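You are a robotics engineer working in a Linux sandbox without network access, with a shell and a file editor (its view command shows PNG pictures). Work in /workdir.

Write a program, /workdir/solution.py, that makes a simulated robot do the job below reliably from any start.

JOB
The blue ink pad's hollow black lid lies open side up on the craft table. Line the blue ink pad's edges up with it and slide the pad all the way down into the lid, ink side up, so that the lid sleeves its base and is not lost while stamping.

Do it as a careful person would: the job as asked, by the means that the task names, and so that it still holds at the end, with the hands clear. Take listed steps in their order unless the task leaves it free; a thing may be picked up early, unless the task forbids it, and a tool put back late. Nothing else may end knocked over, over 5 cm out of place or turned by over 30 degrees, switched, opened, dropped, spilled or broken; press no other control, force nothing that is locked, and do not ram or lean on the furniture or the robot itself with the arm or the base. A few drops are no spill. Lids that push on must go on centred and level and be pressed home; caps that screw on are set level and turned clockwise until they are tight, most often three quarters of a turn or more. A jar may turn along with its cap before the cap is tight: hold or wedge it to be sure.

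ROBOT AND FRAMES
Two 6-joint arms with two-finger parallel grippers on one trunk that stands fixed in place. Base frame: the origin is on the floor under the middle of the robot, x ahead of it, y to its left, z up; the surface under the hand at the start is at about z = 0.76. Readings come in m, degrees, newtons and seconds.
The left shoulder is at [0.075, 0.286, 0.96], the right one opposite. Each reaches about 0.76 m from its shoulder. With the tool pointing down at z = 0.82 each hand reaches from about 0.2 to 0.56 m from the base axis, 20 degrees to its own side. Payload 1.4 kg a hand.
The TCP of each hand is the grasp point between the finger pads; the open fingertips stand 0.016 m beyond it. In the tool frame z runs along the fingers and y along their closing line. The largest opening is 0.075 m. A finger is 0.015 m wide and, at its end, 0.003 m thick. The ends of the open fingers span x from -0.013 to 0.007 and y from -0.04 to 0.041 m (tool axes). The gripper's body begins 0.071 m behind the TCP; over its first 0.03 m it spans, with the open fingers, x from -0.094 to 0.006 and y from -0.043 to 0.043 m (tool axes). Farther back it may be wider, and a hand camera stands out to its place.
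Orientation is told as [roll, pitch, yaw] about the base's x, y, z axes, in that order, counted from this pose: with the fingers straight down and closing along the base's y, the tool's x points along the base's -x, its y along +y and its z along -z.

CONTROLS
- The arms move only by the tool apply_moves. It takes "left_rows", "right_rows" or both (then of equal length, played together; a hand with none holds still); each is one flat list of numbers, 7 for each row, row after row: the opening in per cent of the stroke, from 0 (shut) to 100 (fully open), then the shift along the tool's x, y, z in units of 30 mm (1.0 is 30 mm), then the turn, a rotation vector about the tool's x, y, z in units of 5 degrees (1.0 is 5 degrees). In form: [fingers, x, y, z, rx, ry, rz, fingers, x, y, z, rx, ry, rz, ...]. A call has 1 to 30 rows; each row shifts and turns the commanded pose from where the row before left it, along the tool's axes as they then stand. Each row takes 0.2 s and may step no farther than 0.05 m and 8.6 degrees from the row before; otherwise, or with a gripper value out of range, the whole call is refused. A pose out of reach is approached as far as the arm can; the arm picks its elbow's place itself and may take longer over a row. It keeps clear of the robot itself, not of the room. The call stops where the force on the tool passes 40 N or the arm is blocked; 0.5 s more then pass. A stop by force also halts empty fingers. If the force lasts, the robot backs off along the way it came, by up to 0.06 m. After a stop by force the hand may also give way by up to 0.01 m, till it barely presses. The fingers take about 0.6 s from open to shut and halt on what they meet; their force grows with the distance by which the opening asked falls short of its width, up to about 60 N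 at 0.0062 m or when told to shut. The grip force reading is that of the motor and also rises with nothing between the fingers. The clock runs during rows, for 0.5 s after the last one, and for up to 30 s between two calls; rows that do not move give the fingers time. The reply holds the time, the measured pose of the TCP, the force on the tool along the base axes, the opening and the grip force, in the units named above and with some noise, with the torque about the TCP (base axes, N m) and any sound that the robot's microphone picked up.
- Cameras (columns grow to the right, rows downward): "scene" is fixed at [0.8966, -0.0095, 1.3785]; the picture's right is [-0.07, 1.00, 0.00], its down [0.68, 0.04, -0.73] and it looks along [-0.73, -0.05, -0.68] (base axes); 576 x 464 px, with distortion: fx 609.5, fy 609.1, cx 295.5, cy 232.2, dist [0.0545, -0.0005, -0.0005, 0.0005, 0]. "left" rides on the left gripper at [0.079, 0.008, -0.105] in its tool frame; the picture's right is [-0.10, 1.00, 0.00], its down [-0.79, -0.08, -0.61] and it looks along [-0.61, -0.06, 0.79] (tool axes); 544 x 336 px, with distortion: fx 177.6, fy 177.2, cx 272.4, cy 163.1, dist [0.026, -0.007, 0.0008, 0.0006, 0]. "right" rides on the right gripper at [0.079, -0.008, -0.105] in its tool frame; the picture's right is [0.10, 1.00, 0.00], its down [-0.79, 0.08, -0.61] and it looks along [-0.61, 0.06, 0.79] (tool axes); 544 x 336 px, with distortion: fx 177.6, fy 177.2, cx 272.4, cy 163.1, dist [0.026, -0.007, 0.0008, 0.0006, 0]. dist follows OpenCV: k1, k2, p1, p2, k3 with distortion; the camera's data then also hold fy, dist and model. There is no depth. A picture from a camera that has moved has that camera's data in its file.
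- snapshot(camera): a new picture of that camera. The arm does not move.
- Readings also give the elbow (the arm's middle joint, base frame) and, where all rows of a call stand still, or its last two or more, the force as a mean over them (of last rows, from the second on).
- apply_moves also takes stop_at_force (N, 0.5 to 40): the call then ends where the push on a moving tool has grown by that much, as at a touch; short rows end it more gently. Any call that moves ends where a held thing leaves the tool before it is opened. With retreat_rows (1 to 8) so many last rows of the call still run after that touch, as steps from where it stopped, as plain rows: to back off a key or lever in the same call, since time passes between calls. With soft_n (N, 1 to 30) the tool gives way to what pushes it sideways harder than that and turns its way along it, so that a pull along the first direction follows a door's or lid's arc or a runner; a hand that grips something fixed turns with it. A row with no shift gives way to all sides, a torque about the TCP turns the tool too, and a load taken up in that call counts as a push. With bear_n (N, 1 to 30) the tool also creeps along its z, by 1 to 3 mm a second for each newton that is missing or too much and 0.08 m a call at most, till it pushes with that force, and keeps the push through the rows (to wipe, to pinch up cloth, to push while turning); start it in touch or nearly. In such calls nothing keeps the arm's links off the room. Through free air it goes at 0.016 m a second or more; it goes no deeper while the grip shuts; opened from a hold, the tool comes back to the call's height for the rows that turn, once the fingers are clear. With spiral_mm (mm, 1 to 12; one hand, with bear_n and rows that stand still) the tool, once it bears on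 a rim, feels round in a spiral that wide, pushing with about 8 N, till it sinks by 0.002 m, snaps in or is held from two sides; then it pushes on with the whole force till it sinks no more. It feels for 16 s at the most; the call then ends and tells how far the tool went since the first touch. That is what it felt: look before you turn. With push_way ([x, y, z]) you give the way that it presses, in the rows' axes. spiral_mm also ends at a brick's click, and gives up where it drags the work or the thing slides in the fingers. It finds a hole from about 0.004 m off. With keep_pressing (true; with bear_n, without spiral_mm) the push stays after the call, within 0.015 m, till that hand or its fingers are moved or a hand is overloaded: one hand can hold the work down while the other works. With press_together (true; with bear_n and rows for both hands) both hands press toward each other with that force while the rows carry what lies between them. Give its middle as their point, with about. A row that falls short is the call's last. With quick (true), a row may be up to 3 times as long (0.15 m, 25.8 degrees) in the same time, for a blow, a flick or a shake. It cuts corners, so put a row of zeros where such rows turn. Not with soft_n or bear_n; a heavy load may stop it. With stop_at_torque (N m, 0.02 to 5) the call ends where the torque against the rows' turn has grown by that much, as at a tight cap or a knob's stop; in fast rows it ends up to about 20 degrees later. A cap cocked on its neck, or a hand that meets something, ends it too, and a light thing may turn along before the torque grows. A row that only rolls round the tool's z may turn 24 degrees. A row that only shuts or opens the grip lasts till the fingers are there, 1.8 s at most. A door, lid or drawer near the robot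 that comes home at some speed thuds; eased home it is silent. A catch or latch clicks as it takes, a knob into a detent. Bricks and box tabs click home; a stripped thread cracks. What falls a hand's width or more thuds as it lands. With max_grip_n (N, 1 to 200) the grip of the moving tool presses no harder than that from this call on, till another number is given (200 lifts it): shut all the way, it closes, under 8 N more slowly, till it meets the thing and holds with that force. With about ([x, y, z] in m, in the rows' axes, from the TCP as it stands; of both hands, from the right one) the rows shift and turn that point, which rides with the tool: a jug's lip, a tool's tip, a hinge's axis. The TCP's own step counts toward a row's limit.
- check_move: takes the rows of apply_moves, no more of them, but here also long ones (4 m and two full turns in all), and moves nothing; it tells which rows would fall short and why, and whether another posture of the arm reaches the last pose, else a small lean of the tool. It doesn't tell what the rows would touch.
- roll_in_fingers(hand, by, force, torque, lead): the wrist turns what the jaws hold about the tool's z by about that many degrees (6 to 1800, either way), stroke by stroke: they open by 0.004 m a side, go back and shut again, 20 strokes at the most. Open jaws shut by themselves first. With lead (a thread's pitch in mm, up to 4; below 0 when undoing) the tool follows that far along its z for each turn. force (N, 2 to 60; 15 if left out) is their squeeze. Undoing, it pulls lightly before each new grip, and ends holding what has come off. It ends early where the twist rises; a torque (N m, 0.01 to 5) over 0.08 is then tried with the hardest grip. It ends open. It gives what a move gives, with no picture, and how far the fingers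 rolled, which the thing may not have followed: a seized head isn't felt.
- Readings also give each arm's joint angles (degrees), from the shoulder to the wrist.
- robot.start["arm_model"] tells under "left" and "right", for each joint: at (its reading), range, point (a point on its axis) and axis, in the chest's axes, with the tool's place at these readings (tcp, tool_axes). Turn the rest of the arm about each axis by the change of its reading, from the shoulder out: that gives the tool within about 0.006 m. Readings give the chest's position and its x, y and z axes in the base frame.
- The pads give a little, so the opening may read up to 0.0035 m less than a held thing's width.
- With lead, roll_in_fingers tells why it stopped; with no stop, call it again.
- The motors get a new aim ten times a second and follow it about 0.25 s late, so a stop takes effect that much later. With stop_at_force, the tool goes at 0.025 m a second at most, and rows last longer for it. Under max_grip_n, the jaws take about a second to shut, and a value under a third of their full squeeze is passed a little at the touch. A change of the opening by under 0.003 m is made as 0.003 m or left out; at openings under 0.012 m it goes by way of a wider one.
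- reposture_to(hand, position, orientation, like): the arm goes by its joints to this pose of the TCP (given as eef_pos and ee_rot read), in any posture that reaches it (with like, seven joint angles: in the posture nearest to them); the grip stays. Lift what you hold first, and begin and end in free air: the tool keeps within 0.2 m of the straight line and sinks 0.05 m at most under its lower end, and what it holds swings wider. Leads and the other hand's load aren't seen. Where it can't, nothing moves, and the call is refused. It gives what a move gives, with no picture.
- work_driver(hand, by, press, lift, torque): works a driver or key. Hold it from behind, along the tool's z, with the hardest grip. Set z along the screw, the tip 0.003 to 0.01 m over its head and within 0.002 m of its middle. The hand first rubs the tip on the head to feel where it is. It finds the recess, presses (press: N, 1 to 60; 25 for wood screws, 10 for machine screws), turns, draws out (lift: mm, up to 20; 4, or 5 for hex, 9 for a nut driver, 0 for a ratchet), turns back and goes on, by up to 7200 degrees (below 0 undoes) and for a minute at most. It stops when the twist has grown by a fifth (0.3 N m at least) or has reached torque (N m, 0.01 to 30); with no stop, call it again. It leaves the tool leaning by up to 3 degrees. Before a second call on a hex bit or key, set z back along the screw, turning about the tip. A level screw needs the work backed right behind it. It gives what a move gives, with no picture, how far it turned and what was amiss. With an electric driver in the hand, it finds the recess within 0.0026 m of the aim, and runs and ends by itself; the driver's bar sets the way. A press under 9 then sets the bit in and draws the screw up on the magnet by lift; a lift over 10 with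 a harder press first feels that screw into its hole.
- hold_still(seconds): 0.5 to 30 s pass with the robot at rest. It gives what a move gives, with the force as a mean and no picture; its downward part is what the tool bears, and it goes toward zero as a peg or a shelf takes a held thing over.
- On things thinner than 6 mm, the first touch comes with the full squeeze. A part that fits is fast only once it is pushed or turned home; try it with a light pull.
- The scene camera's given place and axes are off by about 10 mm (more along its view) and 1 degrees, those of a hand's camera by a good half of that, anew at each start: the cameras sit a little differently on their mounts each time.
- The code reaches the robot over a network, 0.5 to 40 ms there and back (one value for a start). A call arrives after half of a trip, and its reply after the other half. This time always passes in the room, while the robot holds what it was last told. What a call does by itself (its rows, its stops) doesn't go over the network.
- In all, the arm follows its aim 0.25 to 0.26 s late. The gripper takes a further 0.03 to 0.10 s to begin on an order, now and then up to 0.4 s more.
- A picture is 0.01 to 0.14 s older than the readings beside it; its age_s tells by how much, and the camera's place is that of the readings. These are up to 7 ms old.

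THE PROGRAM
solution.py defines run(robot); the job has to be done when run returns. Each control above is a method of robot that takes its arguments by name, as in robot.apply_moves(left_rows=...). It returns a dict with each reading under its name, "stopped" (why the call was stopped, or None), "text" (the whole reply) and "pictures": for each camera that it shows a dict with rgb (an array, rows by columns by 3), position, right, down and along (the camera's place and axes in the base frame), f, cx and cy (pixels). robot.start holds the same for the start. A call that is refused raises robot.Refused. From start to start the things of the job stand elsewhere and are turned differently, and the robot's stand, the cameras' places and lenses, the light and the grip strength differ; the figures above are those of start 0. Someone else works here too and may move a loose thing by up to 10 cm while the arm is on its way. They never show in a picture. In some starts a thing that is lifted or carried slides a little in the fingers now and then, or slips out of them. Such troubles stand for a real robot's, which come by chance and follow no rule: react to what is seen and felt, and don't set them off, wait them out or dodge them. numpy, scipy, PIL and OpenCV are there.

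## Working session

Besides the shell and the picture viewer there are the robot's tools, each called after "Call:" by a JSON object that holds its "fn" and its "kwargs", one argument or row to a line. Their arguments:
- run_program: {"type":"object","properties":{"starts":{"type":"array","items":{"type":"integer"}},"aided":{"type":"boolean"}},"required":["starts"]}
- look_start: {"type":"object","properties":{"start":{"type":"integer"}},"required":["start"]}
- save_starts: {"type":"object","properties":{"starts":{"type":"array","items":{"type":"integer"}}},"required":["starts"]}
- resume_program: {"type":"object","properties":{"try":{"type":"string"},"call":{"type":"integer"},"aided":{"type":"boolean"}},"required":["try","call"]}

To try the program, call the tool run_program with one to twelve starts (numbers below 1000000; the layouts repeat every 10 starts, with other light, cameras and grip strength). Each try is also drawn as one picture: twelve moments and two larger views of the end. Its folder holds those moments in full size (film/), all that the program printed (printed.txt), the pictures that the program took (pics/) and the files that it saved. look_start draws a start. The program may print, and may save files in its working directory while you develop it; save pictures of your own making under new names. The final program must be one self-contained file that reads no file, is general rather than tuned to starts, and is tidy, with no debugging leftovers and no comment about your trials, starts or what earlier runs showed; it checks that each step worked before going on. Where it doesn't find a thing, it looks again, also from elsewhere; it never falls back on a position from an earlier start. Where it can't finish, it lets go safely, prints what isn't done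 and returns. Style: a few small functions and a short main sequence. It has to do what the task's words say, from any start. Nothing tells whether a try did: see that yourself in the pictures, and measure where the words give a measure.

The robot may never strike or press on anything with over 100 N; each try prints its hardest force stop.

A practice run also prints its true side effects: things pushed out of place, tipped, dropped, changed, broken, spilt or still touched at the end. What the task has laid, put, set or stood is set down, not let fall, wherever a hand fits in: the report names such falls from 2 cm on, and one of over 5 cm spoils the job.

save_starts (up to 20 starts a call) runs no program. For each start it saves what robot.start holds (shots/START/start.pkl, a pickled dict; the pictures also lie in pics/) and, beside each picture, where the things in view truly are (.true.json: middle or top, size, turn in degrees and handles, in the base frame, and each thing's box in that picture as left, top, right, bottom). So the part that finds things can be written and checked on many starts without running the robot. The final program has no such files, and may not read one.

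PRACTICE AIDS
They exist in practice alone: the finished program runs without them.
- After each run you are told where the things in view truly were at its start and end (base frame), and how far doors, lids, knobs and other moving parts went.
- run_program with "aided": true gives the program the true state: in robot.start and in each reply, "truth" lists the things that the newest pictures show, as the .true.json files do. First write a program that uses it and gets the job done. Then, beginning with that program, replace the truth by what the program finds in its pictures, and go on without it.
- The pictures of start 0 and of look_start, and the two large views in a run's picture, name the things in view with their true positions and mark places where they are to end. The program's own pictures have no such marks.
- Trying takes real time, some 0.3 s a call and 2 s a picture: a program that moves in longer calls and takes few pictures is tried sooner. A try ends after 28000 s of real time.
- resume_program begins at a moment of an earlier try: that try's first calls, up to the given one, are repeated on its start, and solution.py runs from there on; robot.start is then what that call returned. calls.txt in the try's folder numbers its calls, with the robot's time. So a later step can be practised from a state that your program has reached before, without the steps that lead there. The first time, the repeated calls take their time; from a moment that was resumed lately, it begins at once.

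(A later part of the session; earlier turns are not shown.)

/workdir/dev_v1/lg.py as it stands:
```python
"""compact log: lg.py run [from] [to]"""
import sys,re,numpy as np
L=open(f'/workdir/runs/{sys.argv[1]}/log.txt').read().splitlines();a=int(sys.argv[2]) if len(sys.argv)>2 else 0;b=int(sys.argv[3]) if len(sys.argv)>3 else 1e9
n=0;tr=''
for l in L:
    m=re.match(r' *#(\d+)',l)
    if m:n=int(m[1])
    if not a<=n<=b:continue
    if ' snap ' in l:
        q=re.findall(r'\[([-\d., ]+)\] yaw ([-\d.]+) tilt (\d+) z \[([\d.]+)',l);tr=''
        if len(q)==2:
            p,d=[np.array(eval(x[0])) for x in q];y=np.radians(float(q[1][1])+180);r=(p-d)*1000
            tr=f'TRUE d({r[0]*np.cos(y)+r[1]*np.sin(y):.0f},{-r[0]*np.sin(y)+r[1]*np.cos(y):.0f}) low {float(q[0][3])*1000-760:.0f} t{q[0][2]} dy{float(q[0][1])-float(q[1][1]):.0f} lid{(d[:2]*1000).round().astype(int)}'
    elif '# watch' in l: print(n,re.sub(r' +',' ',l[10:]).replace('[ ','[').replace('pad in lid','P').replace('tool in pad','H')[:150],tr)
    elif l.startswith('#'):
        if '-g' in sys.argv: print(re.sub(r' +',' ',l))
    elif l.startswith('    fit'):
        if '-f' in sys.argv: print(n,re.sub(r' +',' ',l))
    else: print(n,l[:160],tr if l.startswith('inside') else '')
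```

```bash
cd /workdir; cat dev/p2_arm.py; cat dev/debug.py; cat dev/bad.py; cat dev/build.sh; cat dev/lu.sh
```

```text
# ---------------------------------------------------------------- moving

BEND = 38  # the least bend of the elbow, in degrees
LEAP = np.array([30, 20, 0, 20, 20, 20, 90])
SQUEEZE = 40


class Hand:
    """One arm with its gripper and its camera."""

    def __init__(self, robot, side):
        self.robot, self.side = robot, side
        self.model = {key: np.array(value, float) for key, value in robot.start["arm_model"][side].items()}
        self.chest = np.eye(4)
        self.chest[:3, :3], self.chest[:3, 3] = np.transpose(robot.start["chest axes"]), robot.start["chest position"]
        self.shoulder = apply(self.chest, self.model["point"][0])
        self.home = pose([0.28, np.sign(self.shoulder[1]) * 0.40, 0.98]) @ DOWN
        self.opening, self.mount, self.mount_share = 100, np.eye(4), 0
        self.read(robot.start)

    def read(self, reply):
        turn = Rotation.from_euler("xyz", reply[self.side + "_ee_rot"], degrees=True).as_rotvec()
        self.tcp = pose(reply[self.side + "_eef_pos"], turn) @ DOWN
        self.joints = np.array(reply[self.side + "_joint angles"])
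        self.width = reply[self.side + "_gripper_width"]

    def chain(self, joints):
        """The tool's pose at these joint angles, and its motion (in its axes) per degree of each."""
        T, axes, points = self.chest, [], []
        for axis, point, change in zip(self.model["axis"], self.model["point"], joints - self.model["at"]):
            axes.append(T[:3, :3] @ axis)
            points.append(apply(T, point))
            turn = pose(point, axis * rad(change))
            T = T @ turn @ pose(-point)
        T = T @ pose(self.model["tcp"], Rotation.from_matrix(self.model["tool_axes"].T).as_rotvec())
        return T, rad(np.hstack([np.cross(axes, T[:3, 3] - points) @ T[:3, :3], axes @ T[:3, :3]]).T)

    def shoulder_turn(self, d):
        """How far the shoulder turns, forward and down, for a small shift and turn of the tool."""
        return np.linalg.lstsq(self.chain(self.joints)[1], d, rcond=1e-6)[0][1]

    def reaches(self, target, bend=BEND):
        """Whether the arm gets there with its elbow still bent and no joint at its end."""
        joints = np.array([0.0, 50, 0, 70, 60, 90, 0])
        for _ in range(12):
            T, J = self.chain(joints)
            error = between(T, target)
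            if norm(error) < 1e-3:
                low, high = self.model["range"].T
                inside = abs((joints - (low + high) / 2 + 180) % 360 - 180) <= np.maximum((high - low) / 2 - 4, 1e-3)
                return inside.all() and joints[3] > bend
            change = np.linalg.lstsq(J, error, rcond=1e-6)[0]
            joints = joints + np.clip(change, -LEAP, LEAP)
        return False

    def play(self, rows, **options):
        try:
            reply = self.robot.apply_moves(**{self.side + "_rows": np.ravel(rows).tolist()}, **options)
        except self.robot.Refused as refusal:
            raise Trouble(f"a move was refused: {refusal}")
        self.read(reply)
        if reply["stopped"]:
            raise Trouble(f"the {self.side} arm was stopped: {reply['stopped']}")

    def shift(self, d, step):
        count = int(np.ceil(max(norm(d[:3]) / step, norm(d[3:]) / (4 * step), 1)))
        d = d / count
        rows = [[self.opening, *(d[:3] @ pose(turn=k * d[3:])[:3, :3] / 0.03), *(d[3:] / rad(5))] for k in range(count)]
        for first in range(0, count, 30):
            self.play(rows[first:first + 30])

    def swing(self, d, most, step):
        """Shift the tool a little.  The shoulder sticks, so the wrist nods in its place, by up to `most` degrees."""
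        nod = np.r_[0, 0, 0, self.chain(self.joints)[1][3:, 1]]
        self.shift(d - nod * np.clip(self.shoulder_turn(d) / self.shoulder_turn(nod), -most, most), step)

    def go(self, target, within=0.01, step=0.02):
        """Move straight to the pose, and make up for the joints' lag till the readings are that near."""
        self.shift(between(self.tcp, target), step)
        for _ in range(6):
            error = between(self.tcp, target)
            if norm(error[:3]) < within and norm(error[3:]) < rad(0.9) + 2 * within:
                return
            self.swing(error, 0.7, step)
        if norm(between(self.tcp, target)[:3]) > within + 0.01:
            raise Trouble(f"the {self.side} hand did not get to its place")

    def grip(self, opening):
        self.opening = opening
        self.play([[opening, 0, 0, 0, 0, 0, 0]] * 3, max_grip_n=SQUEEZE)

    def rise(self, height):
        if self.tcp[2, 3] < TABLE + height - 0.01:
            self.go(pose([0, 0, TABLE + height - self.tcp[2, 3]]) @ self.tcp)

    def park(self):
        if norm(between(self.tcp, self.home)[:3]) > 0.03:
            self.rise(0.1)
            self.go(self.home, within=0.03, step=0.03)

    def look(self):
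        view = View(self.robot.snapshot(camera=self.side)["pictures"][self.side], self.mount)
        parts = finger_points(np.vstack([FINGER, FINGER_ROOT]), self.width) + [corners(PALM)]
        view.hidden = [apply(self.tcp, part) for part in parts]
        return view

    def calibrate(self):
        """Find out from the open fingers how the camera sits on the hand, keeping the clearest result."""
        view = View(self.robot.snapshot(camera=self.side)["pictures"][self.side])
        for reach in (20, 14, 7):
            fingers, _, share = fit(view, finger_edges, self.tcp, spread(5, 5, 0.6, 0.6), reach)
            if share > max(0.65, self.mount_share) and norm(between(self.tcp, fingers)[3:]) < rad(3):
                self.mount, self.mount_share = inv(view.pose) @ self.tcp @ inv(fingers) @ view.pose, share


# ================================================================ DEBUG (development builds only)
import pickle, time
import io, builtins
LOG = io.StringIO()
def print(*a):
    line = ' '.join(map(str, a)); LOG.write(line + '\n')
    if line.startswith(('Start', 'Not', 'The')): builtins.print(line)
np.set_printoptions(suppress=True, linewidth=200)
def show(d): return f'{(d[:3]*1000).round(1)} {np.degrees(d[3:]).round(1)}'
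def showT(T): return show(between(np.eye(4), T))
DBG = dict(n=0, fits=[], hand=None)
class Spy:
    def __init__(s, robot): s.robot, s.start, s.Refused, s.n = robot, robot.start, robot.Refused, 0
    def __getattr__(s, name):
        def call(**kw):
            r = getattr(s.robot, name)(**kw); s.n += 1; DBG['n'] = s.n
            if name == 'snapshot':
                t = {t['name']: t for t in r.get('truth', [])}
                print(f'  #{s.n} snap {kw["camera"]}', *[f'{k}: {t[k]["centre"]} yaw {t[k]["yaw"]} tilt {t[k]["tilt"]} z {t[k]["foot_top_z"]}' for k in ('ink pad', 'ink pad lid') if k in t])
            else:
                DBG['r'] = r
                for k in r:
                    if 'reach' in k or 'sound' in k or 'hear' in k: print('  !!', k, r[k])
            return r
        return call
_fit, _go, _grip, _run, _way_in = fit, Hand.go, Hand.grip, run, way_in
def fit(view, edges, guess, doubt, reach=4):
    T, a, s = _fit(view, edges, guess, doubt, reach)
    print(f'    fit {edges.__name__} r{reach} n {a} share {s:.2f} moved {show(between(guess, T))}')
    DBG['fits'].append(dict(n=DBG['n'], picture=view.picture, pose=view.pose, hidden=list(view.hidden), edges=edges.__name__, guess=guess, T=T, doubt=doubt, reach=reach, agree=a, share=s))
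    return T, a, s
def go(self, target, *a, **k):
    n = DBG['n']
    try: _go(self, target, *a, **k)
    finally:
        r = DBG['r']
        print(f'#{DBG["n"]} t {r["time"]} go {self.side} {target[:3,3].round(4)} x{DBG["n"]-n} err {show(between(target, self.tcp))} F {r[self.side+"_force"]} w {self.width} elbow {self.joints[3]}')
def grip(self, o):
    _grip(self, o); print('grip', o, self.width, DBG['r'][self.side + '_finger_force'])
Hand.go, Hand.grip = go, grip
_watch, _inside, _choose = Job.watch, seated, Job.choose
def watch(self, doubt):
    r = _watch(self, doubt); g, d = self.corner()
    print(f'  # watch {r} gaps {(g*1000).round(1)} depth {d*1000:.1f} lean 0 pad in lid {show(between(self.lid, self.pad))} tool in pad {show(between(DOWN, inv(self.held)))}')
    return r
def seated(pad, lid):
    r = _inside(pad, lid); print('inside', r, show(between(lid, pad)), 't', DBG['r']['time']); return r
def choose(self):
    r = _choose(self); print('choose', r, self.hand.side, showT(self.pad), showT(self.lid), show(between(DOWN, self.tool))); return r
_draw, _push = Job.step, Job.push
def draw(self, gaps, depth=0.0, *a):
    q = self.hand.joints.copy()
    try: _draw(self, gaps, depth, *a)
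    finally: print(f'#{DBG["n"]} draw {(np.array(gaps)*1000).round(1)} {depth*1000:.1f} dq {(self.hand.joints-q).round(1)} elbow {self.hand.joints[3]} F {DBG["r"][self.hand.side+"_force"]}')
def push(self, wish, least=0.):
    print('push', (wish*1000).round(), least); _push(self, wish, least); print('pushed')
Job.step, Job.push = draw, push
Job.watch, Job.choose = watch, choose
def run(robot):
    try: _run(Spy(robot))
    finally:
        pickle.dump(DBG['fits'], open('fits.pkl', 'wb'))
        open('log.txt', 'w').write(LOG.getvalue())


# forced bad releases, to practise the recovery
_line_up = Job.line_up
BAD = dict(n=0)
def line_up(self):
    if BAD['n'] >= len(CASES): return _line_up(self)
    k = (BAD['n'] + int(round(sum(self.robot.start['left_joint angles'] + self.robot.start['right_joint angles']) * 10))) % len(ALL)
    BAD['n'] += 1
    dx, dy, yaw = ALL[k]
    print('BAD release', ALL[k])
    side, lean = way_in(self.hand, self.lid, inv(self.held))
    place = self.lid @ pose(turn=[0, 0, rad(yaw)]) @ tipped(side, lean, np.array([dx, dy]) / 1000, 0.003)
    for _ in range(2):
        self.hand.go(place @ inv(self.held), 0.0015, step=0.006); self.watch(spread(2, 1, .4, .7))
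ALL = [(1, 6, 0), (1, 11, 0), (6, 1, 0), (5, 5, 0), (1, 3, 4), (1, -4, 0), (8, 8, -8), (1, 20, 0)]
CASES = [0]
Job.line_up = line_up
#!/bin/bash
cd /workdir/dev
if [ "$1" = final ]; then cat p1_vision.py p2_arm.py p3_job.py > ../solution.py; else cat p1_vision.py p2_arm.py p3_job.py debug.py $1 > ../solution.py; fi
python3 -c "import ast;ast.parse(open('../solution.py').read())"
#!/bin/bash
# line-up part of the logs
for d in runs/$1_start${2:-*}; do echo == ${d#runs/}; python3 dev/lg.py ${d#runs/} | sed -e 's/ H \[.*\] TRUE/ T/' -e 's/ lean [0-9.]* P \[[^]]*\]//' -e 's/True gaps/g/' | grep -v -e "^[0-9]* choose" -e "g \[[^]]* -[0-9][0-9]\.[0-9]* *\]" -e "grip 0" -e "inside False \[ *-*[0-9][0-9][0-9]*\.[0-9]* *-*[0-9][0-9]" | cut -c1-130; done
```

```bash
cd /workdir; python3 dev/lg.py 015_start9 -g | cut -c1-220 | head -150
```

```text
#1 t 2.1 go left [0.28 0.4 0.98] x1 err [ 3.4 0.8 -0.2] [-0.6 0.5 -0.1] F [-3.5, -1.5, -1.3] w 0.0749 elbow 102.8
#2 t 4.9 go right [ 0.28 -0.4 0.98] x1 err [3.2 1. 0.9] [0.3 0.3 0.1] F [-3.2, 1.2, -1.6] w 0.0749 elbow 103.3
3 choose True left [513.6  66.5 755.7] [   0.3    1.3 -135.8] [645.6 150.9 768.4] [ -10.4    4.6 -102.3] [  0.    0.  -20.5] [0. 0. 0.] 
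#5 t 15.4 go left [0.5136 0.0661 0.8362] x2 err [ 0.5 2.5 -3.8] [-0.8 0.2 0. ] F [-0.5, 0.5, 0.5] w 0.0749 elbow 46.8
#7 t 16.5 go left [0.5136 0.0661 0.8162] x1 err [-1.2 -2.7 3. ] [ 0.5 -0.2 0.1] F [-0.3, 1.4, 1.4] w 0.0749 elbow 51.0
#9 t 17.9 go left [0.5136 0.0661 0.8762] x1 err [-0.2 1.3 1.5] [ 0.3 -0.1 0.2] F [-7.0, 6.2, -1.6] w 0.0749 elbow 35.0
#12 t 20.4 go left [0.4336 0.0661 0.8262] x2 err [-1.2 -2.5 3. ] [ 1.2 -0. -0.3] F [0.6, 0.3, -2.7] w 0.0749 elbow 80.7
#15 t 22.8 go left [0.5136 0.0661 0.8362] x2 err [ 2.1 0.3 -2.5] [-0.7 0.2 -0.4] F [-5.5, 2.3, -0.3] w 0.0749 elbow 48.1
16 Starting over: the pad is not where it was. 
16 grip 100 0.0749 0.1 
#19 t 27.8 go left [0.5154 0.0674 0.86 ] x1 err [-0.8 -1.7 4.6] [ 0.5 -0.1 0.2] F [-11.3, 6.1, -1.2] w 0.0749 elbow 44.8
#20 t 32.3 go left [0.28 0.4 0.98] x1 err [-3.5 2.5 3.5] [-0.3 0.4 0.6] F [3.4, 0.3, -0.1] w 0.0749 elbow 102.1
21 choose True left [485.  105.7 758.3] [-2.9 -0.1 43.8] [645.6 151.  768.3] [ 4.3  9.8 77.2] [  0.    0.  -20.5] [0. 0. 0.] 
#22 t 38.7 go left [0.4846 0.1066 0.8388] x1 err [-1.9 -0.7 -8.4] [ 0.6 -0.1 -0.3] F [-8.9, 3.1, -1.2] w 0.0749 elbow 61.5
#24 t 39.6 go left [0.4846 0.1066 0.8388] x1 err [-0.4 -2. -3.2] [ 0.5 -0.1 -0.1] F [-0.5, 0.9, 2.5] w 0.0749 elbow 61.6
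25 inside False [-77.3 143.1 -38.5] [ -9.5  -5.2 -33.8] t 39.6 TRUE d(-81,136) low 0 t0 dy-30 lid[636 156]
25 choose True left [483.2 105.8 760.1] [-2.5 -1.2 43.3] [644.  149.7 773.2] [ 4.4  8.4 76.9] [  0.    0.  -20.5] [0. 0. 0.] 
#26 t 41.1 go left [0.4825 0.1065 0.8405] x1 err [1.5 1.6 6.6] [-0.7 0.6 -0.1] F [8.8, -2.6, 0.1] w 0.0749 elbow 63.4
27 inside False [-77.3 143.1 -38.5] [ -9.5  -5.2 -33.8] t 41.1 TRUE d(-81,136) low 0 t0 dy-30 lid[636 156]
#29 t 43.5 go left [0.482 0.1081 0.8156] x2 err [1.1 1.3 3.2] [ 0.1 -0.1 -0. ] F [1.7, -1.2, 0.9] w 0.0749 elbow 67.1
#32 t 45.2 go left [0.482 0.1084 0.8017] x2 err [-0.3 -0.8 -0.1] [ 0.4 -0.5 0.1] F [-1.1, 0.3, 0.6] w 0.0749 elbow 67.5
#34 t 46.3 go left [0.4819 0.109 0.7925] x1 err [0.7 0.1 0.7] [-0.2 -0. 0.2] F [4.6, -2.4, 1.0] w 0.0749 elbow 68.2
#36 t 47.4 go left [0.4824 0.1099 0.7845] x1 err [0.1 0.6 1.2] [-0.1 0.1 0.1] F [3.2, -1.8, 0.7] w 0.0749 elbow 69.6
#39 t 48.9 go left [0.4821 0.1105 0.7816] x2 err [0.4 0.5 0.8] [0. 0.2 0. ] F [3.0, -0.7, 1.5] w 0.0749 elbow 70.1
40 grip 0 0.0671 35.4 
#43 t 53.0 go left [0.4805 0.1111 0.8014] x2 err [-0.6 -0.4 0.4] [-0.7 0.4 -0. ] F [0.3, -0.8, -3.3] w 0.0671 elbow 67.1
#44 t 57.9 go left [0.5527 0.1737 0.8182] x1 err [ 0.9 -0.1 -2.4] [-0. 0.4 -0.1] F [8.5, -0.9, -1.5] w 0.0671 elbow 87.5
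45 True gaps [-3.6 -75.6] depth -16.8 lean 0 P [-2.9 82.2 39.5] [-18.5 -2.2 3.7] H [0.1 -0.2 -17.9] [0. -0.1 -0.1] TRUE d(-4,83) low 26 t18 dy4 lid[636 156]
#47 t 60.6 go left [0.5901 0.1671 0.8177] x2 err [-1.2 -1.3 -1.9] [ 0.8 -0.3 0.1] F [-7.6, 1.2, -0.8] w 0.0671 elbow 68.5
48 True gaps [6.4 -38. ] depth -15.9 lean 0 P [5. 41.4 40. ] [-17.5 -3.8 0.2] H [0.2 -0. -17.9] [0.2 -0.1 -0.1] TRUE d(4,43) low 26 t17 dy1 lid[636 156]
#49 t 62.2 go left [0.6137 0.1587 0.8139] x1 err [-1.1 1.6 2.7] [ 0.1 -0.2 0.2] F [-9.5, 2.4, -0.5] w 0.0671 elbow 54.4
50 True gaps [5.9 -15.6] depth -6.7 lean 0 P [4.3 18.5 30.2] [-16.5 -3.8 -0. ] H [0.1 -0.2 -17.8] [0.2 -0.1 -0.1] TRUE d(3,19) low 17 t16 dy1 lid[636 156]
#51 t 63.5 go left [0.6312 0.1531 0.8124] x1 err [ 0.3 -0. 1.6] [-0.6 0. 0.4] F [-15.0, 3.2, -0.3] w 0.0671 elbow 37.0
52 True gaps [3.6 2.4] depth -6.9 lean 0 P [1.9 0.1 29.9] [-15.8 -3.6 -0.4] H [0.4 0.1 -17.5] [0.3 0. -0.1] TRUE d(1,1) low 18 t16 dy0 lid[636 156]
#56 t 67.1 go left [0.6323 0.1532 0.8082] x4 err [ 0.3 0.6 -0.3] [-0.4 0.1 -0. ] F [7.8, -0.8, -0.8] w 0.0671 elbow 38.6
57 True gaps [2.8 7.5] depth -3.6 lean 0 P [1.6 -4.1 26.8] [-16. -3.8 0.5] H [-0. -0.1 -17.7] [0.3 0.4 -0. ] TRUE d(2,-3) low 14 t16 dy1 lid[632 156]
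57 BAD release (6, 1, 0) 
#61 t 70.6 go left [0.6265 0.1578 0.8075] x4 err [-0.2 0.1 0.3] [-0.3 0. 0.1] F [5.2, -1.6, 0.2] w 0.0671 elbow 44.5
62 True gaps [4.5 6.1] depth -3.2 lean 0 P [2.8 -3.7 26. ] [-16.1 -3.2 -0.4] H [-0. 0.1 -17.8] [0.3 0.1 -0.1] TRUE d(2,-1) low 13 t16 dy0 lid[627 157]
#69 t 76.4 go left [0.6263 0.1579 0.8076] x7 err [0.8 4.4 3.3] [-0.7 0. -0.1] F [-7.3, 1.7, -2.2] w 0.0671 elbow 46.3
70 True gaps [5.4 3.8] depth 0.9 lean 0 P [4. -1.1 21.9] [-15.6 -3.6 0.1] H [-0.1 0. -18. ] [0.4 0.2 0. ] TRUE d(4,0) low 9 t16 dy0 lid[626 157]
70 grip 100 0.0749 0.0 
#72 t 78.8 go left [0.6252 0.1576 0.84 ] x1 err [0.6 2.7 2.8] [-0.2 0. -0. ] F [-9.6, 1.3, -2.3] w 0.0749 elbow 41.7
73 choose False left [629.3 156.5 773.7] [ 1.6 -4.7 73.5] [626.9 153.7 764. ] [-1.6 -1.  73.1] [ -1.6  10.4 -19.9] [ 34.8 -28.   84.3] 
#74 t 84.8 go left [0.6188 0.1596 0.8534] x1 err [-3.7 2.3 -0.5] [-0.3 0.2 -0.5] F [5.2, -0.8, 0.6] w 0.0749 elbow 74.6
75 inside False [ 3.6 -0.7  6.5] [-0.8 -4.7 -0. ] t 84.8 TRUE d(3,-1) low 1 t5 dy0 lid[626 157]
75 choose False left [631.3 156.7 772.1] [ 0.7 -6.1 72.8] [629.8 153.4 765.6] [-1.6 -1.5 72.8] [ -1.6  10.  -20. ] [ 34.  -27.   84.4] 
#76 t 86.1 go left [0.6208 0.1598 0.8517] x1 err [-0.2 0.4 -0.4] [ 0. -0.2 0.1] F [8.8, -2.2, -0.6] w 0.0749 elbow 76.6
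77 inside False [ 3.5 -0.7  6.5] [-0.8 -4.9  0.2] t 86.1 TRUE d(3,-1) low 1 t5 dy0 lid[626 157]
77 push [-3. -5. -7.] 0.003 
77 grip 0 0.0005 0.0 
#80 t 93.9 go left [0.6377 0.2223 0.8331] x2 err [-2. 0.5 -0.3] [-0. -0.9 0.1] F [-5.2, -0.3, 0.9] w 0.0005 elbow 76.2
#83 t 96.0 go left [0.6367 0.2289 0.8172] x2 err [0.6 0.2 0.8] [ 0.1 -0.3 -0. ] F [4.7, 0.4, 0.6] w 0.0005 elbow 77.1
#85 t 97.1 go left [0.635 0.2309 0.8089] x1 err [-0.3 -0.3 -0.1] [0.1 0.1 0.1] F [7.1, -1.0, 0.6] w 0.0005 elbow 78.0
#87 t 98.2 go left [0.6352 0.2313 0.8015] x1 err [-0.4 -0.5 -0.8] [0. 0.3 0.1] F [1.7, 0.2, 0.4] w 0.0005 elbow 78.6
#89 t 99.0 go left [0.634 0.2321 0.798 ] x1 err [-0.4 -0. 0.7] [-0.1 -0.1 0.2] F [0.4, 0.1, 1.6] w 0.0005 elbow 79.2
#95 t 103.7 go left [0.6299 0.2186 0.7976] x5 err [-1.4 -0.5 0.1] [ 0. 0.8 -0.1] F [-3.4, 0.1, -2.2] w 0.0005 elbow 79.0
#97 t 104.5 go left [0.6298 0.2186 0.7993] x1 err [-1.4 -0.2 1.1] [-0.1 -0.1 -0. ] F [4.0, -0.1, -2.7] w 0.0005 elbow 79.0
#99 t 105.4 go left [0.6297 0.2186 0.7993] x1 err [-2.2 -0.1 -1.2] [-0. -0.1 -0. ] F [5.5, -1.1, -1.3] w 0.0005 elbow 79.3
#101 t 106.8 go left [0.6334 0.2278 0.8216] x1 err [ 4.7 -1.4 1.9] [-0.3 0.3 -0.2] F [4.1, -1.1, -3.4] w 0.0005 elbow 78.2
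101 pushed 
101 grip 100 0.0749 0.0 
#103 t 109.4 go left [0.6313 0.2277 0.84 ] x1 err [ 2.1 -0.7 1.2] [-0. 0. -0.] F [-6.4, 0.7, -1.6] w 0.0749 elbow 77.1
104 choose False left [630.  161.  772.5] [ 1.4 -6.7 73.6] [629.8 153.1 766.1] [-1.6 -1.5 72.9] [ -1.9  10.  -20. ] [ 34.7 -26.5  84.1] 
#105 t 112.2 go left [0.6195 0.164 0.8521] x1 err [-3.1 1.7 -1.4] [ 0.1 -0.3 0.3] F [6.9, -1.7, -2.6] w 0.0749 elbow 76.9
106 inside False [ 3.4 -0.6  6.6] [-1.  -5.2  0.5] t 112.2 TRUE d(3,-1) low 1 t5 dy0 lid[626 157]
106 choose False left [631.5 157.2 772.6] [ 1.1 -6.2 73.3] [630.2 154.1 766. ] [-1.3 -1.1 72.8] [ -1.8   9.9 -20.1] [ 34.2 -26.4  84.3] 
#107 t 113.5 go left [0.6211 0.1603 0.8523] x1 err [-5.2 0.4 -5.5] [-0.2 -0.6 0.1] F [-5.4, 2.4, -0.4] w 0.0749 elbow 75.5
108 inside False [ 3.5 -0.6  6.5] [-1.  -5.   0.3] t 113.5 TRUE d(3,-1) low 1 t5 dy0 lid[626 157]
108 push [-3. -6. -7.] 0.003 
108 grip 0 0.0005 0.1 
#110 t 120.1 go left [0.6386 0.2228 0.8327] x1 err [-2.2 -2.3 -3.8] [-0.4 -0.3 -0.4] F [-10.0, -0.6, 1.6] w 0.0005 elbow 75.1
#113 t 122.5 go left [0.638 0.2286 0.8163] x2 err [-0.4 0.1 0.9] [ 0.1 -0.1 0.2] F [-3.0, 0.0, 1.8] w 0.0005 elbow 76.1
#115 t 123.6 go left [0.635 0.2302 0.8084] x1 err [ 1.3 -0.8 0.4] [0.3 0.3 0.2] F [-0.6, -0.4, 1.3] w 0.0005 elbow 77.4
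#119 t 125.9 go left [0.6345 0.2315 0.8019] x3 err [0. 0.5 1.1] [-0.4 -0.6 -0. ] F [2.6, -0.3, 1.3] w 0.0005 elbow 78.9
#123 t 128.2 go left [0.6342 0.2307 0.7982] x3 err [0.1 0.9 0.4] [-0. 0.2 -0. ] F [-5.6, 1.2, 0.9] w 0.0005 elbow 78.4
#129 t 132.7 go left [0.6297 0.2173 0.7979] x5 err [-1.3 0.6 -0.4] [-0. 0.8 -0.1] F [3.2, -0.1, -3.6] w 0.0005 elbow 78.1
#131 t 133.5 go left [0.6295 0.2173 0.8 ] x1 err [-1.8 -0.8 0.7] [-0.1 -0.1 -0. ] F [7.8, -0.7, -3.0] w 0.0005 elbow 78.1
#133 t 134.4 go left [0.6295 0.2173 0.8 ] x1 err [-0.8 0.2 -0.3] [ 0.1 -0. 0. ] F [5.5, -1.3, -0.9] w 0.0005 elbow 78.5
#135 t 135.9 go left [0.6328 0.227 0.8208] x1 err [ 0.7 -2.2 0.4] [-0.2 -0.6 -0. ] F [1.0, -1.2, -2.6] w 0.0005 elbow 77.9
135 pushed 
135 grip 100 0.0749 0.1 
#137 t 138.6 go left [0.631 0.2253 0.84 ] x1 err [ 3.3 -0.2 1.6] [0. 0.2 0. ] F [-0.5, -1.0, -1.8] w 0.0749 elbow 76.8
138 choose False left [628.5 161.3 772.5] [ 1.5 -6.6 74.4] [630.6 153.5 765.6] [-1.5 -1.2 72.8] [ -2.  10. -20.] [ 34.8 -26.2  84.1] 
#139 t 141.5 go left [0.618 0.1643 0.8521] x1 err [-3.3 1.7 -0.2] [ 0.4 -0.2 0.3] F [1.9, 0.1, -1.8] w 0.0749 elbow 76.5
140 inside False [ 2.4 -0.2  6.4] [-0.7 -4.9  0.6] t 141.5 TRUE d(2,-0) low 1 t5 dy0 lid[626 157]
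140 choose False left [630.5 156.8 772.3] [ 1.1 -6.  73.6] [629.8 154.5 765.9] [-1.4 -1.4 73. ] [ -1.7  10.  -20. ] [ 34.2 -27.   84.4] 
#141 t 142.7 go left [0.62 0.1598 0.8519] x1 err [-2.1 0.2 -2.1] [-0. -0.4 -0. ] F [4.2, -0.7, -0.5] w 0.0749 elbow 76.5
142 inside False [ 2.4 -0.2  6.5] [-0.7 -5.   0.7] t 142.7 TRUE d(2,-0) low 1 t5 dy0 lid[626 157]
142 push [-2. -5. -7.] 0.003 
142 grip 0 0.0 0.0 
#145 t 150.5 go left [0.6367 0.2225 0.8327] x2 err [-2.6 0.1 -0. ] [-0.1 -1. 0.2] F [-5.2, -0.6, 2.3] w 0.0 elbow 76.1
#148 t 152.7 go left [0.6359 0.2288 0.816 ] x2 err [-0.4 0.2 1. ] [ 0.1 -0.3 0. ] F [-6.1, -0.2, 3.0] w 0.0 elbow 77.2
#150 t 153.8 go left [0.6338 0.2292 0.8081] x1 err [ 1.2 0.5 -0.3] [0.2 0.3 0. ] F [2.1, -0.5, 1.4] w 0.0 elbow 78.8
#152 t 154.7 go left [0.6327 0.2298 0.8019] x1 err [1.4 0.7 0.8] [-0.1 -0.2 0.2] F [6.2, 0.3, -0.8] w 0.0 elbow 80.4
#155 t 156.3 go left [0.6312 0.2295 0.7955] x2 err [-0.6 1. 0.2] [-0.1 -0.4 0. ] F [4.3, -0.8, 1.7] w 0.0 elbow 81.4
#159 t 159.4 go left [0.6266 0.2169 0.7974] x3 err [ 0.8 -0.3 0.7] [-0.2 0.9 -0.1] F [3.2, -0.4, -3.8] w 0.0 elbow 81.5
#161 t 160.3 go left [0.6276 0.2165 0.8003] x1 err [0.5 0.1 0.1] [ 0. 0. -0.] F [-0.1, 0.4, -3.0] w 0.0 elbow 81.0
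#163 t 161.2 go left [0.6277 0.2165 0.7996] x1 err [-1.1 0.2 -0.5] [ 0. -0.1 -0. ] F [-0.6, 0.0, -2.7] w 0.0 elbow 80.8
#165 t 162.7 go left [0.631 0.2262 0.8207] x1 err [ 1.2 -2.4 1.6] [-0.4 0.1 -0.4] F [-0.8, -0.2, -2.7] w 0.0 elbow 79.1
165 pushed 
165 grip 100 0.0749 0.0 
#167 t 164.9 go left [0.6311 0.2239 0.84 ] x1 err [ 1.6 -0.1 0.4] [-0.1 -0.1 -0. ] F [-0.4, -0.5, -1.5] w 0.0749 elbow 78.2
168 choose False left [627.7 158.9 772.5] [ 1.5 -6.6 74.4] [629.9 154.4 765.6] [-1.5 -1.3 72.9] [ -2.  10. -20.] [ 34.7 -26.3  84.1] 
#169 t 167.9 go left [0.6172 0.1618 0.8521] x1 err [0.4 2.2 0.6] [0.2 0.1 0.4] F [0.5, 0.2, -3.6] w 0.0749 elbow 77.4
170 inside False [ 0.8 -0.7  6. ] [-0.7 -5.1  1. ] t 167.9 TRUE d(0,0) low 1 t5 dy1 lid[626 157]
170 choose False left [630.4 154.2 772. ] [ 0.8 -6.1 74.1] [629.7 153.6 766. ] [-1.9 -1.3 73. ] [ -1.8  10.  -20. ] [ 34.4 -26.8  84.3] 
#171 t 169.1 go left [0.6198 0.1573 0.8516] x1 err [-2.9 1.3 -3.2] [-0.1 -0.3 0.1] F [-2.5, 0.8, -1.8] w 0.0749 elbow 76.6
172 inside False [ 0.7 -0.7  5.6] [-0.3 -4.5  0.5] t 169.1 TRUE d(0,0) low 1 t5 dy1 lid[626 157]
172 push [-1. -3. -6.] 0.003 
172 grip 0 0.0 0.0 
#175 t 176.9 go left [0.6359 0.2201 0.832 ] x2 err [-1.6 1. 0.3] [-0. -0.8 0.3] F [-7.1, 0.4, 2.1] w 0.0 elbow 76.7
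#178 t 178.9 go left [0.6339 0.2262 0.8165] x2 err [-0.9 0.1 0.1] [ 0.2 0.1 -0. ] F [3.5, -1.1, 1.7] w 0.0 elbow 77.6
#182 t 181.5 go left [0.6325 0.2273 0.8082] x3 err [-1.2 0.8 0.6] [ 0.1 -0. 0.1] F [-0.2, 0.1, 1.1] w 0.0 elbow 78.8
#188 t 185.5 go left [0.632 0.2273 0.8019] x5 err [-0.2 -0. -0.1] [-0. -0.1 0.1] F [-6.2, 0.1, 1.1] w 0.0 elbow 79.7
#191 t 187.2 go left [0.6311 0.2273 0.7979] x2 err [0.9 0.6 0.1] [ 0.1 -0.1 0. ] F [6.2, -0.9, 0.3] w 0.0 elbow 80.5
#195 t 189.7 go left [0.6276 0.2168 0.7972] x3 err [-2.4 0.4 0.1] [-0.2 0.4 -0.1] F [-6.0, 1.2, 1.2] w 0.0 elbow 80.0
#197 t 190.6 go left [0.6282 0.2166 0.7979] x1 err [-1.1 -0.1 0.2] [ 0.1 0. -0. ] F [3.0, 0.4, 1.0] w 0.0 elbow 80.1
#199 t 191.4 go left [0.629 0.2164 0.7979] x1 err [-0.3 -0.1 -0.3] [ 0. 0. -0.] F [2.3, -0.2, 0.6] w 0.0 elbow 80.1
#202 t 194.0 go left [0.6318 0.2259 0.8184] x2 err [-2. 1. -1.6] [ 0. 0.6 -0.3] F [8.8, -1.7, -1.4] w 0.0 elbow 76.9
202 pushed 
202 grip 100 0.0749 0.0 
#204 t 196.5 go left [0.6322 0.227 0.84 ] x1 err [0.8 0.2 0. ] [0. 0.1 0. ] F [-0.6, 0.0, -2.8] w 0.0749 elbow 75.5
205 choose False left [627.8 158.8 772.3] [ 1.4 -6.6 74.4] [629.5 153.3 766.1] [-1.9 -1.9 73.4] [ -1.8  10.2 -19.9] [ 34.9 -27.1  84.1] 
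#206 t 199.3 go left [0.6171 0.1617 0.8518] x1 err [-2.8 1.8 -0.2] [0.2 0.1 0.4] F [3.4, -0.4, -1.9] w 0.0749 elbow 77.5
207 inside False [ 0.7 -0.8  5.6] [-0.3 -4.8  0.7] t 199.3 TRUE d(0,0) low 1 t5 dy1 lid[626 157]
207 choose False left [630.2 154.6 771.9] [ 1.  -6.2 74.1] [629.5 154.1 766.2] [-1.9 -1.8 73.4] [ -1.7  10.2 -20. ] [ 34.5 -27.3  84.3] 
#208 t 200.5 go left [0.6195 0.1575 0.8514] x1 err [-1.1 1.1 -2.1] [-0. -0.1 -0. ] F [2.6, 0.1, -0.6] w 0.0749 elbow 77.6
209 inside False [ 0.7 -0.9  5.2] [ 0.3 -4.3  0.3] t 200.5 TRUE d(0,0) low 1 t5 dy1 lid[626 157]
209 push [-1. -3. -5.] 0.003 
209 grip 0 0.0 19.6 
#212 t 208.4 go left [0.6359 0.2199 0.8318] x2 err [-2.6 0.8 -0.8] [ 0.2 -0.9 -0.2] F [-4.1, 0.6, 1.5] w 0.0 elbow 77.2
#215 t 210.8 go left [0.6345 0.2253 0.8162] x2 err [ 2. -0.6 1.7] [0.1 0.1 0. ] F [4.1, -0.8, 0.4] w 0.0 elbow 78.8
#217 t 211.7 go left [0.632 0.2276 0.809 ] x1 err [-1.3 0. -0.5] [0.1 0.2 0.1] F [-0.2, -0.3, 2.9] w 0.0 elbow 79.3
#219 t 212.7 go left [0.632 0.2283 0.8015] x1 err [ 1.1 -0.6 -0.1] [ 0.2 -0.1 0.1] F [0.5, -1.0, 1.5] w 0.0 elbow 81.2
#221 t 213.6 go left [0.6316 0.2288 0.7978] x1 err [ 0.2 0.3 -0.4] [ 0. 0.1 -0.1] F [-1.7, -0.1, 1.2] w 0.0 elbow 81.2
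#224 t 215.4 go left [0.6296 0.2178 0.797 ] x2 err [ 0.4 -0.4 0.7] [0. 0.1 0.2] F [-4.6, 0.6, 1.8] w 0.0 elbow 81.2
#227 t 218.0 go left [0.6325 0.227 0.8164] x2 err [ 1.2 -0. 0.9] [-0.1 1. -0.3] F [-1.4, -1.1, -2.3] w 0.0 elbow 78.0
227 pushed 
227 grip 100 0.0746 0.0 
#229 t 220.7 go left [0.6328 0.2276 0.84 ] x1 err [0.6 0. 0.4] [ 0. -0.2 -0. ] F [2.4, -0.4, -1.6] w 0.0746 elbow 76.6
230 choose False left [628.  158.9 771.9] [ 1.3 -6.6 74.4] [629.4 153.3 766.3] [-2.1 -2.4 73.6] [ -1.8  10.3 -19.9] [ 35.  -27.5  84.2] 
#231 t 223.3 go left [0.6171 0.1617 0.8514] x1 err [-4.5 1.2 -0.4] [ 0.1 -0.1 0.2] F [9.3, -2.1, -1.9] w 0.0746 elbow 78.0
232 inside False [ 0.7 -0.6  5.7] [-0.3 -4.8  0.6] t 223.3 TRUE d(0,0) low 1 t5 dy1 lid[626 157]
232 choose False left [630.1 154.  772.5] [ 0.9 -6.3 74.2] [629.5 153.5 766.8] [-1.9 -2.  73.5] [ -1.7  10.2 -20. ] [ 34.5 -27.3  84.3] 
#233 t 224.5 go left [0.6193 0.1569 0.852 ] x1 err [-0.4 0.9 -1.9] [-0.2 -0.3 0.2] F [5.3, -1.8, -0.8] w 0.0746 elbow 78.3
234 inside False [ 0.7 -0.6  5.7] [-0.4 -4.8  0.7] t 224.5 TRUE d(0,0) low 1 t5 dy1 lid[626 157]
234 push [-1. -3. -6.] 0.003 
234 grip 0 0.0 45.7 
#237 t 232.3 go left [0.6356 0.2201 0.832 ] x2 err [-3.9 0.3 -1.1] [-0.2 -1. -0. ] F [-3.2, 1.1, 0.8] w 0.0 elbow 77.4
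```

```bash
cd /workdir; cat dev/lg.py; dev/lu.sh 015 1; dev/lu.sh 015 4
```

```text
"""compact log: lg.py run [from] [to]"""
import sys,re,numpy as np
L=open(f'/workdir/runs/{sys.argv[1]}/log.txt').read().splitlines();A=[x for x in sys.argv if x[0]!='-'];a=int(A[2]) if len(A)>2 else 0;b=int(A[3]) if len(A)>3 else 1e9
n=0;tr=''
for l in L:
    m=re.match(r' *#(\d+)',l)
    if m:n=int(m[1])
    if not a<=n<=b:continue
    if ' snap ' in l:
        q=re.findall(r'\[([-\d., ]+)\] yaw ([-\d.]+) tilt (\d+) z \[([\d.]+)',l);tr=''
        if len(q)==2:
            p,d=[np.array(eval(x[0])) for x in q];y=np.radians(float(q[1][1])+180);r=(p-d)*1000
            tr=f'TRUE d({r[0]*np.cos(y)+r[1]*np.sin(y):.0f},{-r[0]*np.sin(y)+r[1]*np.cos(y):.0f}) low {float(q[0][3])*1000-760:.0f} t{q[0][2]} dy{float(q[0][1])-float(q[1][1]):.0f} lid{(d[:2]*1000).round().astype(int)}'
    elif '# watch' in l: print(n,re.sub(r' +',' ',l[10:]).replace('[ ','[').replace('pad in lid','P').replace('tool in pad','H')[:150],tr)
    elif l.startswith('#'):
        if '-g' in sys.argv or ('-d' in sys.argv and ' draw ' in l): print(re.sub(r' +',' ',l))
    elif l.startswith('    fit'):
        if '-f' in sys.argv: print(n,re.sub(r' +',' ',l))
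    else: print(n,l[:160],tr if l.startswith('inside') else '')
== 015_start1
37 g [3.7 4. ] depth -9.3 [-6.5 -3.3 -0.1] T d(2,-1) low 19 t7 dy0 lid[566 -57]
39 g [3.3 3.6] depth -6.1 [-6.4 -3.1 -0.2] T d(2,-0) low 16 t7 dy0 lid[566 -57]
39 BAD release (1, 20, 0) 
43 g [0.3 20.3] depth -1.2 [-6.3 -3.8 0.3] T d(-0,-18) low 11 t7 dy0 lid[566 -57]
45 g [0.2 20.2] depth -2.0 [-6.1 -4.1 0.3] T d(-1,-17) low 12 t7 dy0 lid[566 -57]
45 grip 100 0.075 0.1 
50 inside False [-1.7 -7.6 10. ] [ 0.  -0.1  0.4] t 51.8 TRUE d(-2,-17) low 10 t0 dy1 lid[566 -57]
52 inside False [-1.7 -8.   9.7] [ 0.1 -0.3  0.5] t 53.0 TRUE d(-2,-17) low 10 t0 dy1 lid[566 -57]
52 push [ -7.   4. -10.] 0.003 
72 pushed 
72 grip 100 0.075 0.1 
82 inside False [-3.7 -0.3  5.7] [0.5 4.4 0.5] t 88.6 TRUE d(-3,-1) low 1 t5 dy0 lid[564 -56]
84 inside False [-4.1 -0.7  9. ] [-0.6  1.5 -0.5] t 93.7 TRUE d(-3,-1) low 1 t5 dy0 lid[564 -56]
98 Starting over: the right arm was stopped: stopped in row 4 (right hand): the held thing left the tool; the commanded pose is no
98 grip 100 0.075 0.1 
105 inside False [-2.8 -5.  13.1] [-0.8 -1.9  2.5] t 113.0 TRUE d(-2,-5) low 10 t0 dy4 lid[558 -57]
107 inside False [-2.8 -4.9 12.7] [-0.7 -1.5  2.9] t 114.2 TRUE d(-2,-5) low 10 t0 dy4 lid[558 -57]
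130 g [4.4 3.4] depth -8.9 [-6.1 -3.4 0. ] T d(3,-1) low 20 t7 dy1 lid[558 -57]
132 g [3.8 3.5] depth -6.2 [-6.1 -3.3 -0. ] T d(2,-1) low 17 t7 dy1 lid[558 -57]
134 g [5. 5.5] depth 3.1 [-6.8 -3.8 0.2] T d(4,-4) low 7 t8 dy1 lid[558 -57]
136 g [0.9 2.4] depth 5.4 [-5.3 -2.8 -0.2] T d(0,-1) low 5 t6 dy-1 lid[555 -57]
138 g [0.1 2.4] depth 5.7 [-4.7 -2.6 -0.2] T d(-1,-1) low 5 t5 dy-1 lid[553 -57]
140 g [-0.3 2.6] depth 5.1 [-4.3 -2.1 0.1] T d(-1,-1) low 5 t5 dy0 lid[551 -58]
140 grip 100 0.075 0.1 
147 inside False [-0.8 -3.2  7.1] [-7.1  0.2 -0. ] t 147.8 TRUE d(-0,-2) low 1 t8 dy0 lid[544 -58]
149 inside False [-0.7 -3.8  5.9] [-8.4 -0.  -0.2] t 152.9 TRUE d(-0,-2) low 1 t8 dy0 lid[544 -58]
149 push [-8.  3. -7.] 0.003 
170 pushed 
170 grip 100 0.075 0.0 
179 inside True [-0.5 -0.   1.4] [-0.4 -0.1  0.3] t 187.8 TRUE d(-1,-0) low 1 t0 dy1 lid[536 -56]
182 The pad is seated in its lid. 
== 015_start4
32 Starting over: the left arm was stopped: stopped in row 13 (left hand): the held thing left the tool; the commanded pose is now
32 grip 100 0.0745 0.0 
63 g [3. 4.7] depth -7.0 [-6.3 -3.4 -0.1] T d(2,-3) low 17 t7 dy0 lid[530  49]
67 g [3.9 3.3] depth -5.3 [-6. -3.6 0. ] T d(2,-1) low 15 t7 dy0 lid[530  49]
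67 BAD release (5, 5, 0) 
73 g [6.1 7.6] depth -3.3 [-6.4 -3.7 -0.1] T d(5,-5) low 13 t7 dy0 lid[530  49]
75 g [6.2 6.3] depth -3.9 [-6.4 -3.7 -0.2] T d(5,-5) low 13 t7 dy0 lid[530  49]
75 grip 100 0.075 0.0 
84 inside False [ 4.6 -4.6 11.2] [ 0.2 -0.2 -1.1] t 81.7 TRUE d(5,-5) low 10 t0 dy-1 lid[530  49]
87 inside False [ 4.4 -4.8 10.4] [ 0.  -0.  -1.3] t 91.2 TRUE d(5,-5) low 10 t0 dy-1 lid[530  49]
87 push [ -5.  -3. -11.] 0.003 
111 pushed 
111 grip 100 0.0746 0.1 
121 inside False [5.6 0.9 7.8] [ 3.7 -6.3  0.1] t 130.5 TRUE d(5,2) low 1 t5 dy0 lid[518  49]
124 inside False [5.7 0.5 6.6] [ 3.2 -4.6 -0.2] t 132.6 TRUE d(5,2) low 1 t5 dy0 lid[518  49]
151 g [3. 2.9] depth -9.9 [-6.5 -3.3 -0. ] T d(1,-1) low 23 t7 dy0 lid[511  50]
153 g [4.3 2.2] depth -3.7 [-6. -3.4 -0.1] T d(2,-1) low 17 t7 dy0 lid[511  50]
155 g [3.2 5.8] depth 2.0 [-6.6 -3.4 0. ] T d(2,-4) low 12 t7 dy0 lid[511  50]
157 g [3.4 3.6] depth 6.5 [-6.4 -3.5 0. ] T d(2,-2) low 7 t7 dy0 lid[511  50]
159 g [3.8 0.8] depth 9.5 [-6.1 -3.6 -0.2] T d(3,0) low 4 t7 dy0 lid[511  50]
161 g [0.1 -0.4] depth 9.0 [-5.8 -3.5 -0.2] T d(-1,1) low 4 t7 dy0 lid[509  49]
161 grip 100 0.075 0.1 
167 inside True [-0.8  0.5  1.5] [-0.2 -0.6  0.6] t 169.6 TRUE d(-1,-0) low 1 t0 dy0 lid[509  49]
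168 The pad is seated in its lid. 
```

```bash
cd /workdir; python3 dev/lg.py 015_start9 230 | grep -e inside -e push -e Start | cut -c1-160; ls runs/015_start9 runs/015_start9/pics | head -30; cat dev/ov.py
```

```text
232 inside False [ 0.7 -0.6  5.7] [-0.3 -4.8  0.6] t 223.3 TRUE d(0,0) low 1 t5 dy1 lid[626 157]
234 inside False [ 0.7 -0.6  5.7] [-0.4 -4.8  0.7] t 224.5 TRUE d(0,0) low 1 t5 dy1 lid[626 157]
234 push [-1. -3. -6.] 0.003 
255 pushed 
260 inside False [ 0.8 -0.8  5.5] [-0.3 -4.7  0.5] t 249.1 TRUE d(0,0) low 1 t5 dy1 lid[626 157]
262 inside False [ 0.7 -0.8  5.3] [ 0.1 -4.3  0.3] t 250.3 TRUE d(0,0) low 1 t5 dy1 lid[626 157]
262 push [-1. -3. -5.] 0.003 
283 pushed 
288 inside False [ 0.7 -0.6  5.8] [-0.4 -5.   0.8] t 273.8 TRUE d(0,0) low 1 t5 dy1 lid[626 157]
290 inside False [ 0.7 -0.7  5.4] [ 0.  -4.5  0.4] t 275.0 TRUE d(0,0) low 1 t5 dy1 lid[626 157]
290 push [-1. -3. -6.] 0.003 
319 pushed 
324 inside False [ 0.7 -0.7  5.7] [-0.5 -4.8  0.6] t 303.8 TRUE d(0,0) low 1 t5 dy1 lid[626 157]
326 inside False [ 0.7 -0.6  5.4] [ 0.2 -4.6  0.5] t 305.0 TRUE d(0,0) low 1 t5 dy1 lid[626 157]
326 push [-1. -3. -6.] 0.003 
347 pushed 
352 inside False [ 0.7 -0.9  5.1] [ 0.4 -4.3  0.2] t 329.9 TRUE d(0,0) low 1 t5 dy1 lid[626 157]
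354 inside False [ 0.7 -0.9  5.1] [ 0.4 -4.1 -0. ] t 331.1 TRUE d(0,0) low 1 t5 dy1 lid[626 157]
354 push [-1. -2. -5.] 0.003 
381 pushed 
386 inside False [ 0.7 -0.9  5.2] [ 0.2 -4.3  0.2] t 359.1 TRUE d(0,0) low 1 t5 dy1 lid[626 157]
388 inside False [ 0.7 -0.9  5.4] [-0.2 -4.7  0.6] t 360.3 TRUE d(0,0) low 1 t5 dy1 lid[626 157]
388 push [-2. -3. -6.] 0.003 
414 pushed 
419 inside False [ 0.6 -1.   5.1] [ 0.2 -4.2  0.1] t 388.1 TRUE d(0,0) low 1 t5 dy1 lid[626 157]
421 inside False [ 0.6 -0.7  5.1] [ 0.7 -4.3  0.2] t 389.3 TRUE d(0,0) low 1 t5 dy1 lid[626 157]
421 push [-1. -3. -5.] 0.003 
448 pushed 
453 inside False [ 0.7 -0.9  5.4] [-0.  -4.7  0.5] t 417.3 TRUE d(0,0) low 1 t5 dy1 lid[626 157]
456 inside False [ 0.7 -0.7  5.6] [-0.1 -4.6  0.4] t 419.3 TRUE d(0,0) low 1 t5 dy1 lid[626 157]
456 push [-1. -3. -6.] 0.003 
481 pushed 
486 inside False [ 0.7 -0.9  5.4] [-0.1 -4.5  0.3] t 445.8 TRUE d(0,0) low 1 t5 dy1 lid[626 157]
488 inside False [ 0.7 -0.9  5.1] [ 0.4 -4.2  0.1] t 447.0 TRUE d(0,0) low 1 t5 dy1 lid[626 157]
488 push [-1. -3. -5.] 0.003 
510 pushed 
515 inside False [ 0.7 -0.8  5.3] [ 0.1 -4.5  0.4] t 472.7 TRUE d(0,0) low 1 t5 dy1 lid[626 157]
517 inside False [ 0.7 -1.   5.2] [-0.  -4.4  0.3] t 473.9 TRUE d(0,0) low 1 t5 dy1 lid[626 157]
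517 push [-2. -3. -5.] 0.003 
552 pushed 
557 inside False [ 0.7 -0.8  5.6] [-0.3 -4.7  0.6] t 508.4 TRUE d(0,0) low 1 t5 dy1 lid[626 157]
560 inside False [ 0.6 -0.7  5.7] [-0.5 -4.8  0.6] t 510.4 TRUE d(0,0) low 1 t5 dy1 lid[626 157]
560 push [-2. -3. -6.] 0.003 
584 pushed 
589 inside False [ 0.7 -0.8  5.7] [-0.5 -4.8  0.5] t 536.0 TRUE d(0,0) low 1 t5 dy1 lid[626 157]
591 inside False [ 0.7 -0.7  5.5] [ 0.  -4.6  0.5] t 537.2 TRUE d(0,0) low 1 t5 dy1 lid[626 157]
591 push [-1. -3. -6.] 0.003 
612 pushed 
617 inside False [ 0.7 -0.8  5.7] [-0.5 -4.7  0.6] t 561.7 TRUE d(0,0) low 1 t5 dy1 lid[626 157]
619 inside False [ 0.7 -0.6  5.8] [-0.3 -4.8  0.7] t 562.9 TRUE d(0,0) low 1 t5 dy1 lid[626 157]
619 push [-1. -3. -6.] 0.003 
637 pushed 
runs/015_start9:
calls.txt
film
film.png
fits.pkl
log.txt
pics
printed.txt
solution.py

runs/015_start9/pics:
000_left.json
000_left.png
000_right.json
000_right.png
000_scene.json
000_scene.png
003_scene.json
003_scene.png
007_left.json
007_left.png
009_left.json
009_left.png
011_left.json
011_left.png
015_left.json
015_left.png
018_left.json
018_left.png
020_left.json
"""usage: ov.py run call[,call..] [scale] -> ../v.png"""
import sys,pickle
for f in('p1_vision.py',):exec(open('/workdir/dev/'+f).read())
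def mk(f):
    v=View(f['picture']);v.pose=f['pose'];v.eye=v.pose[:3,3];v.hidden=f['hidden'];return v
def overlay(fs,S=3,crop=True):
    im=cv2.resize(fs[0]['picture']['rgb'][...,::-1],None,fx=S,fy=S,interpolation=cv2.INTER_CUBIC);allp=[]
    im=(255*(im/255.)**0.75).astype(np.uint8)
    for f in {f['edges']:f for f in fs}.values():
        v=mk(f);E=globals()[f['edges']]
        for image,line in [E(v,f['T'])]:
            px=v.project(apply(f['T'],line[:,:3]));sh=v.clear(px);allp.append(px)
            for p,k in zip(px,sh): cv2.circle(im,tuple(((p+.5)*S*16-8).astype(int)),12,(0,0,255) if k else (160,160,0),-1,cv2.LINE_AA,4)
        pts,out,found,sh=match_edges(v,f['T'],E,2)
        e=((v.project(apply(f['T'],pts))-found)*out).sum(1)
        for p in found[abs(e)<.7]: cv2.circle(im,tuple(((p+.5)*S*16-8).astype(int)),12,(0,255,0),-1,cv2.LINE_AA,4)
    if crop:
        c=np.vstack(allp).mean(0);h,w=fs[0]['picture']['rgb'].shape[:2]
        x=int(np.clip(c[0]-125,0,w-250));y=int(np.clip(c[1]-105,0,h-210));im=im[y*S:(y+210)*S,x*S:(x+250)*S].copy()
    cv2.putText(im,str(fs[0]['n']),(5,20),0,.7,(0,0,255),2);return im
if __name__=='__main__':
    F=pickle.load(open(f'/workdir/runs/{sys.argv[1]}/fits.pkl','rb'));S=int(sys.argv[3]) if len(sys.argv)>3 else 3
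    ims=[overlay([f for f in F if f['n']==int(n)],S,len(sys.argv)<5) for n in sys.argv[2].split(',')]
    cols=min(len(ims),2 if S>2 or len(sys.argv)>4 else 3)
    while len(ims)%cols:ims.append(ims[0]*0)
    cv2.imwrite('/workdir/v.png',np.vstack([np.hstack(ims[k:k+cols]) for k in range(0,len(ims),cols)]))
```

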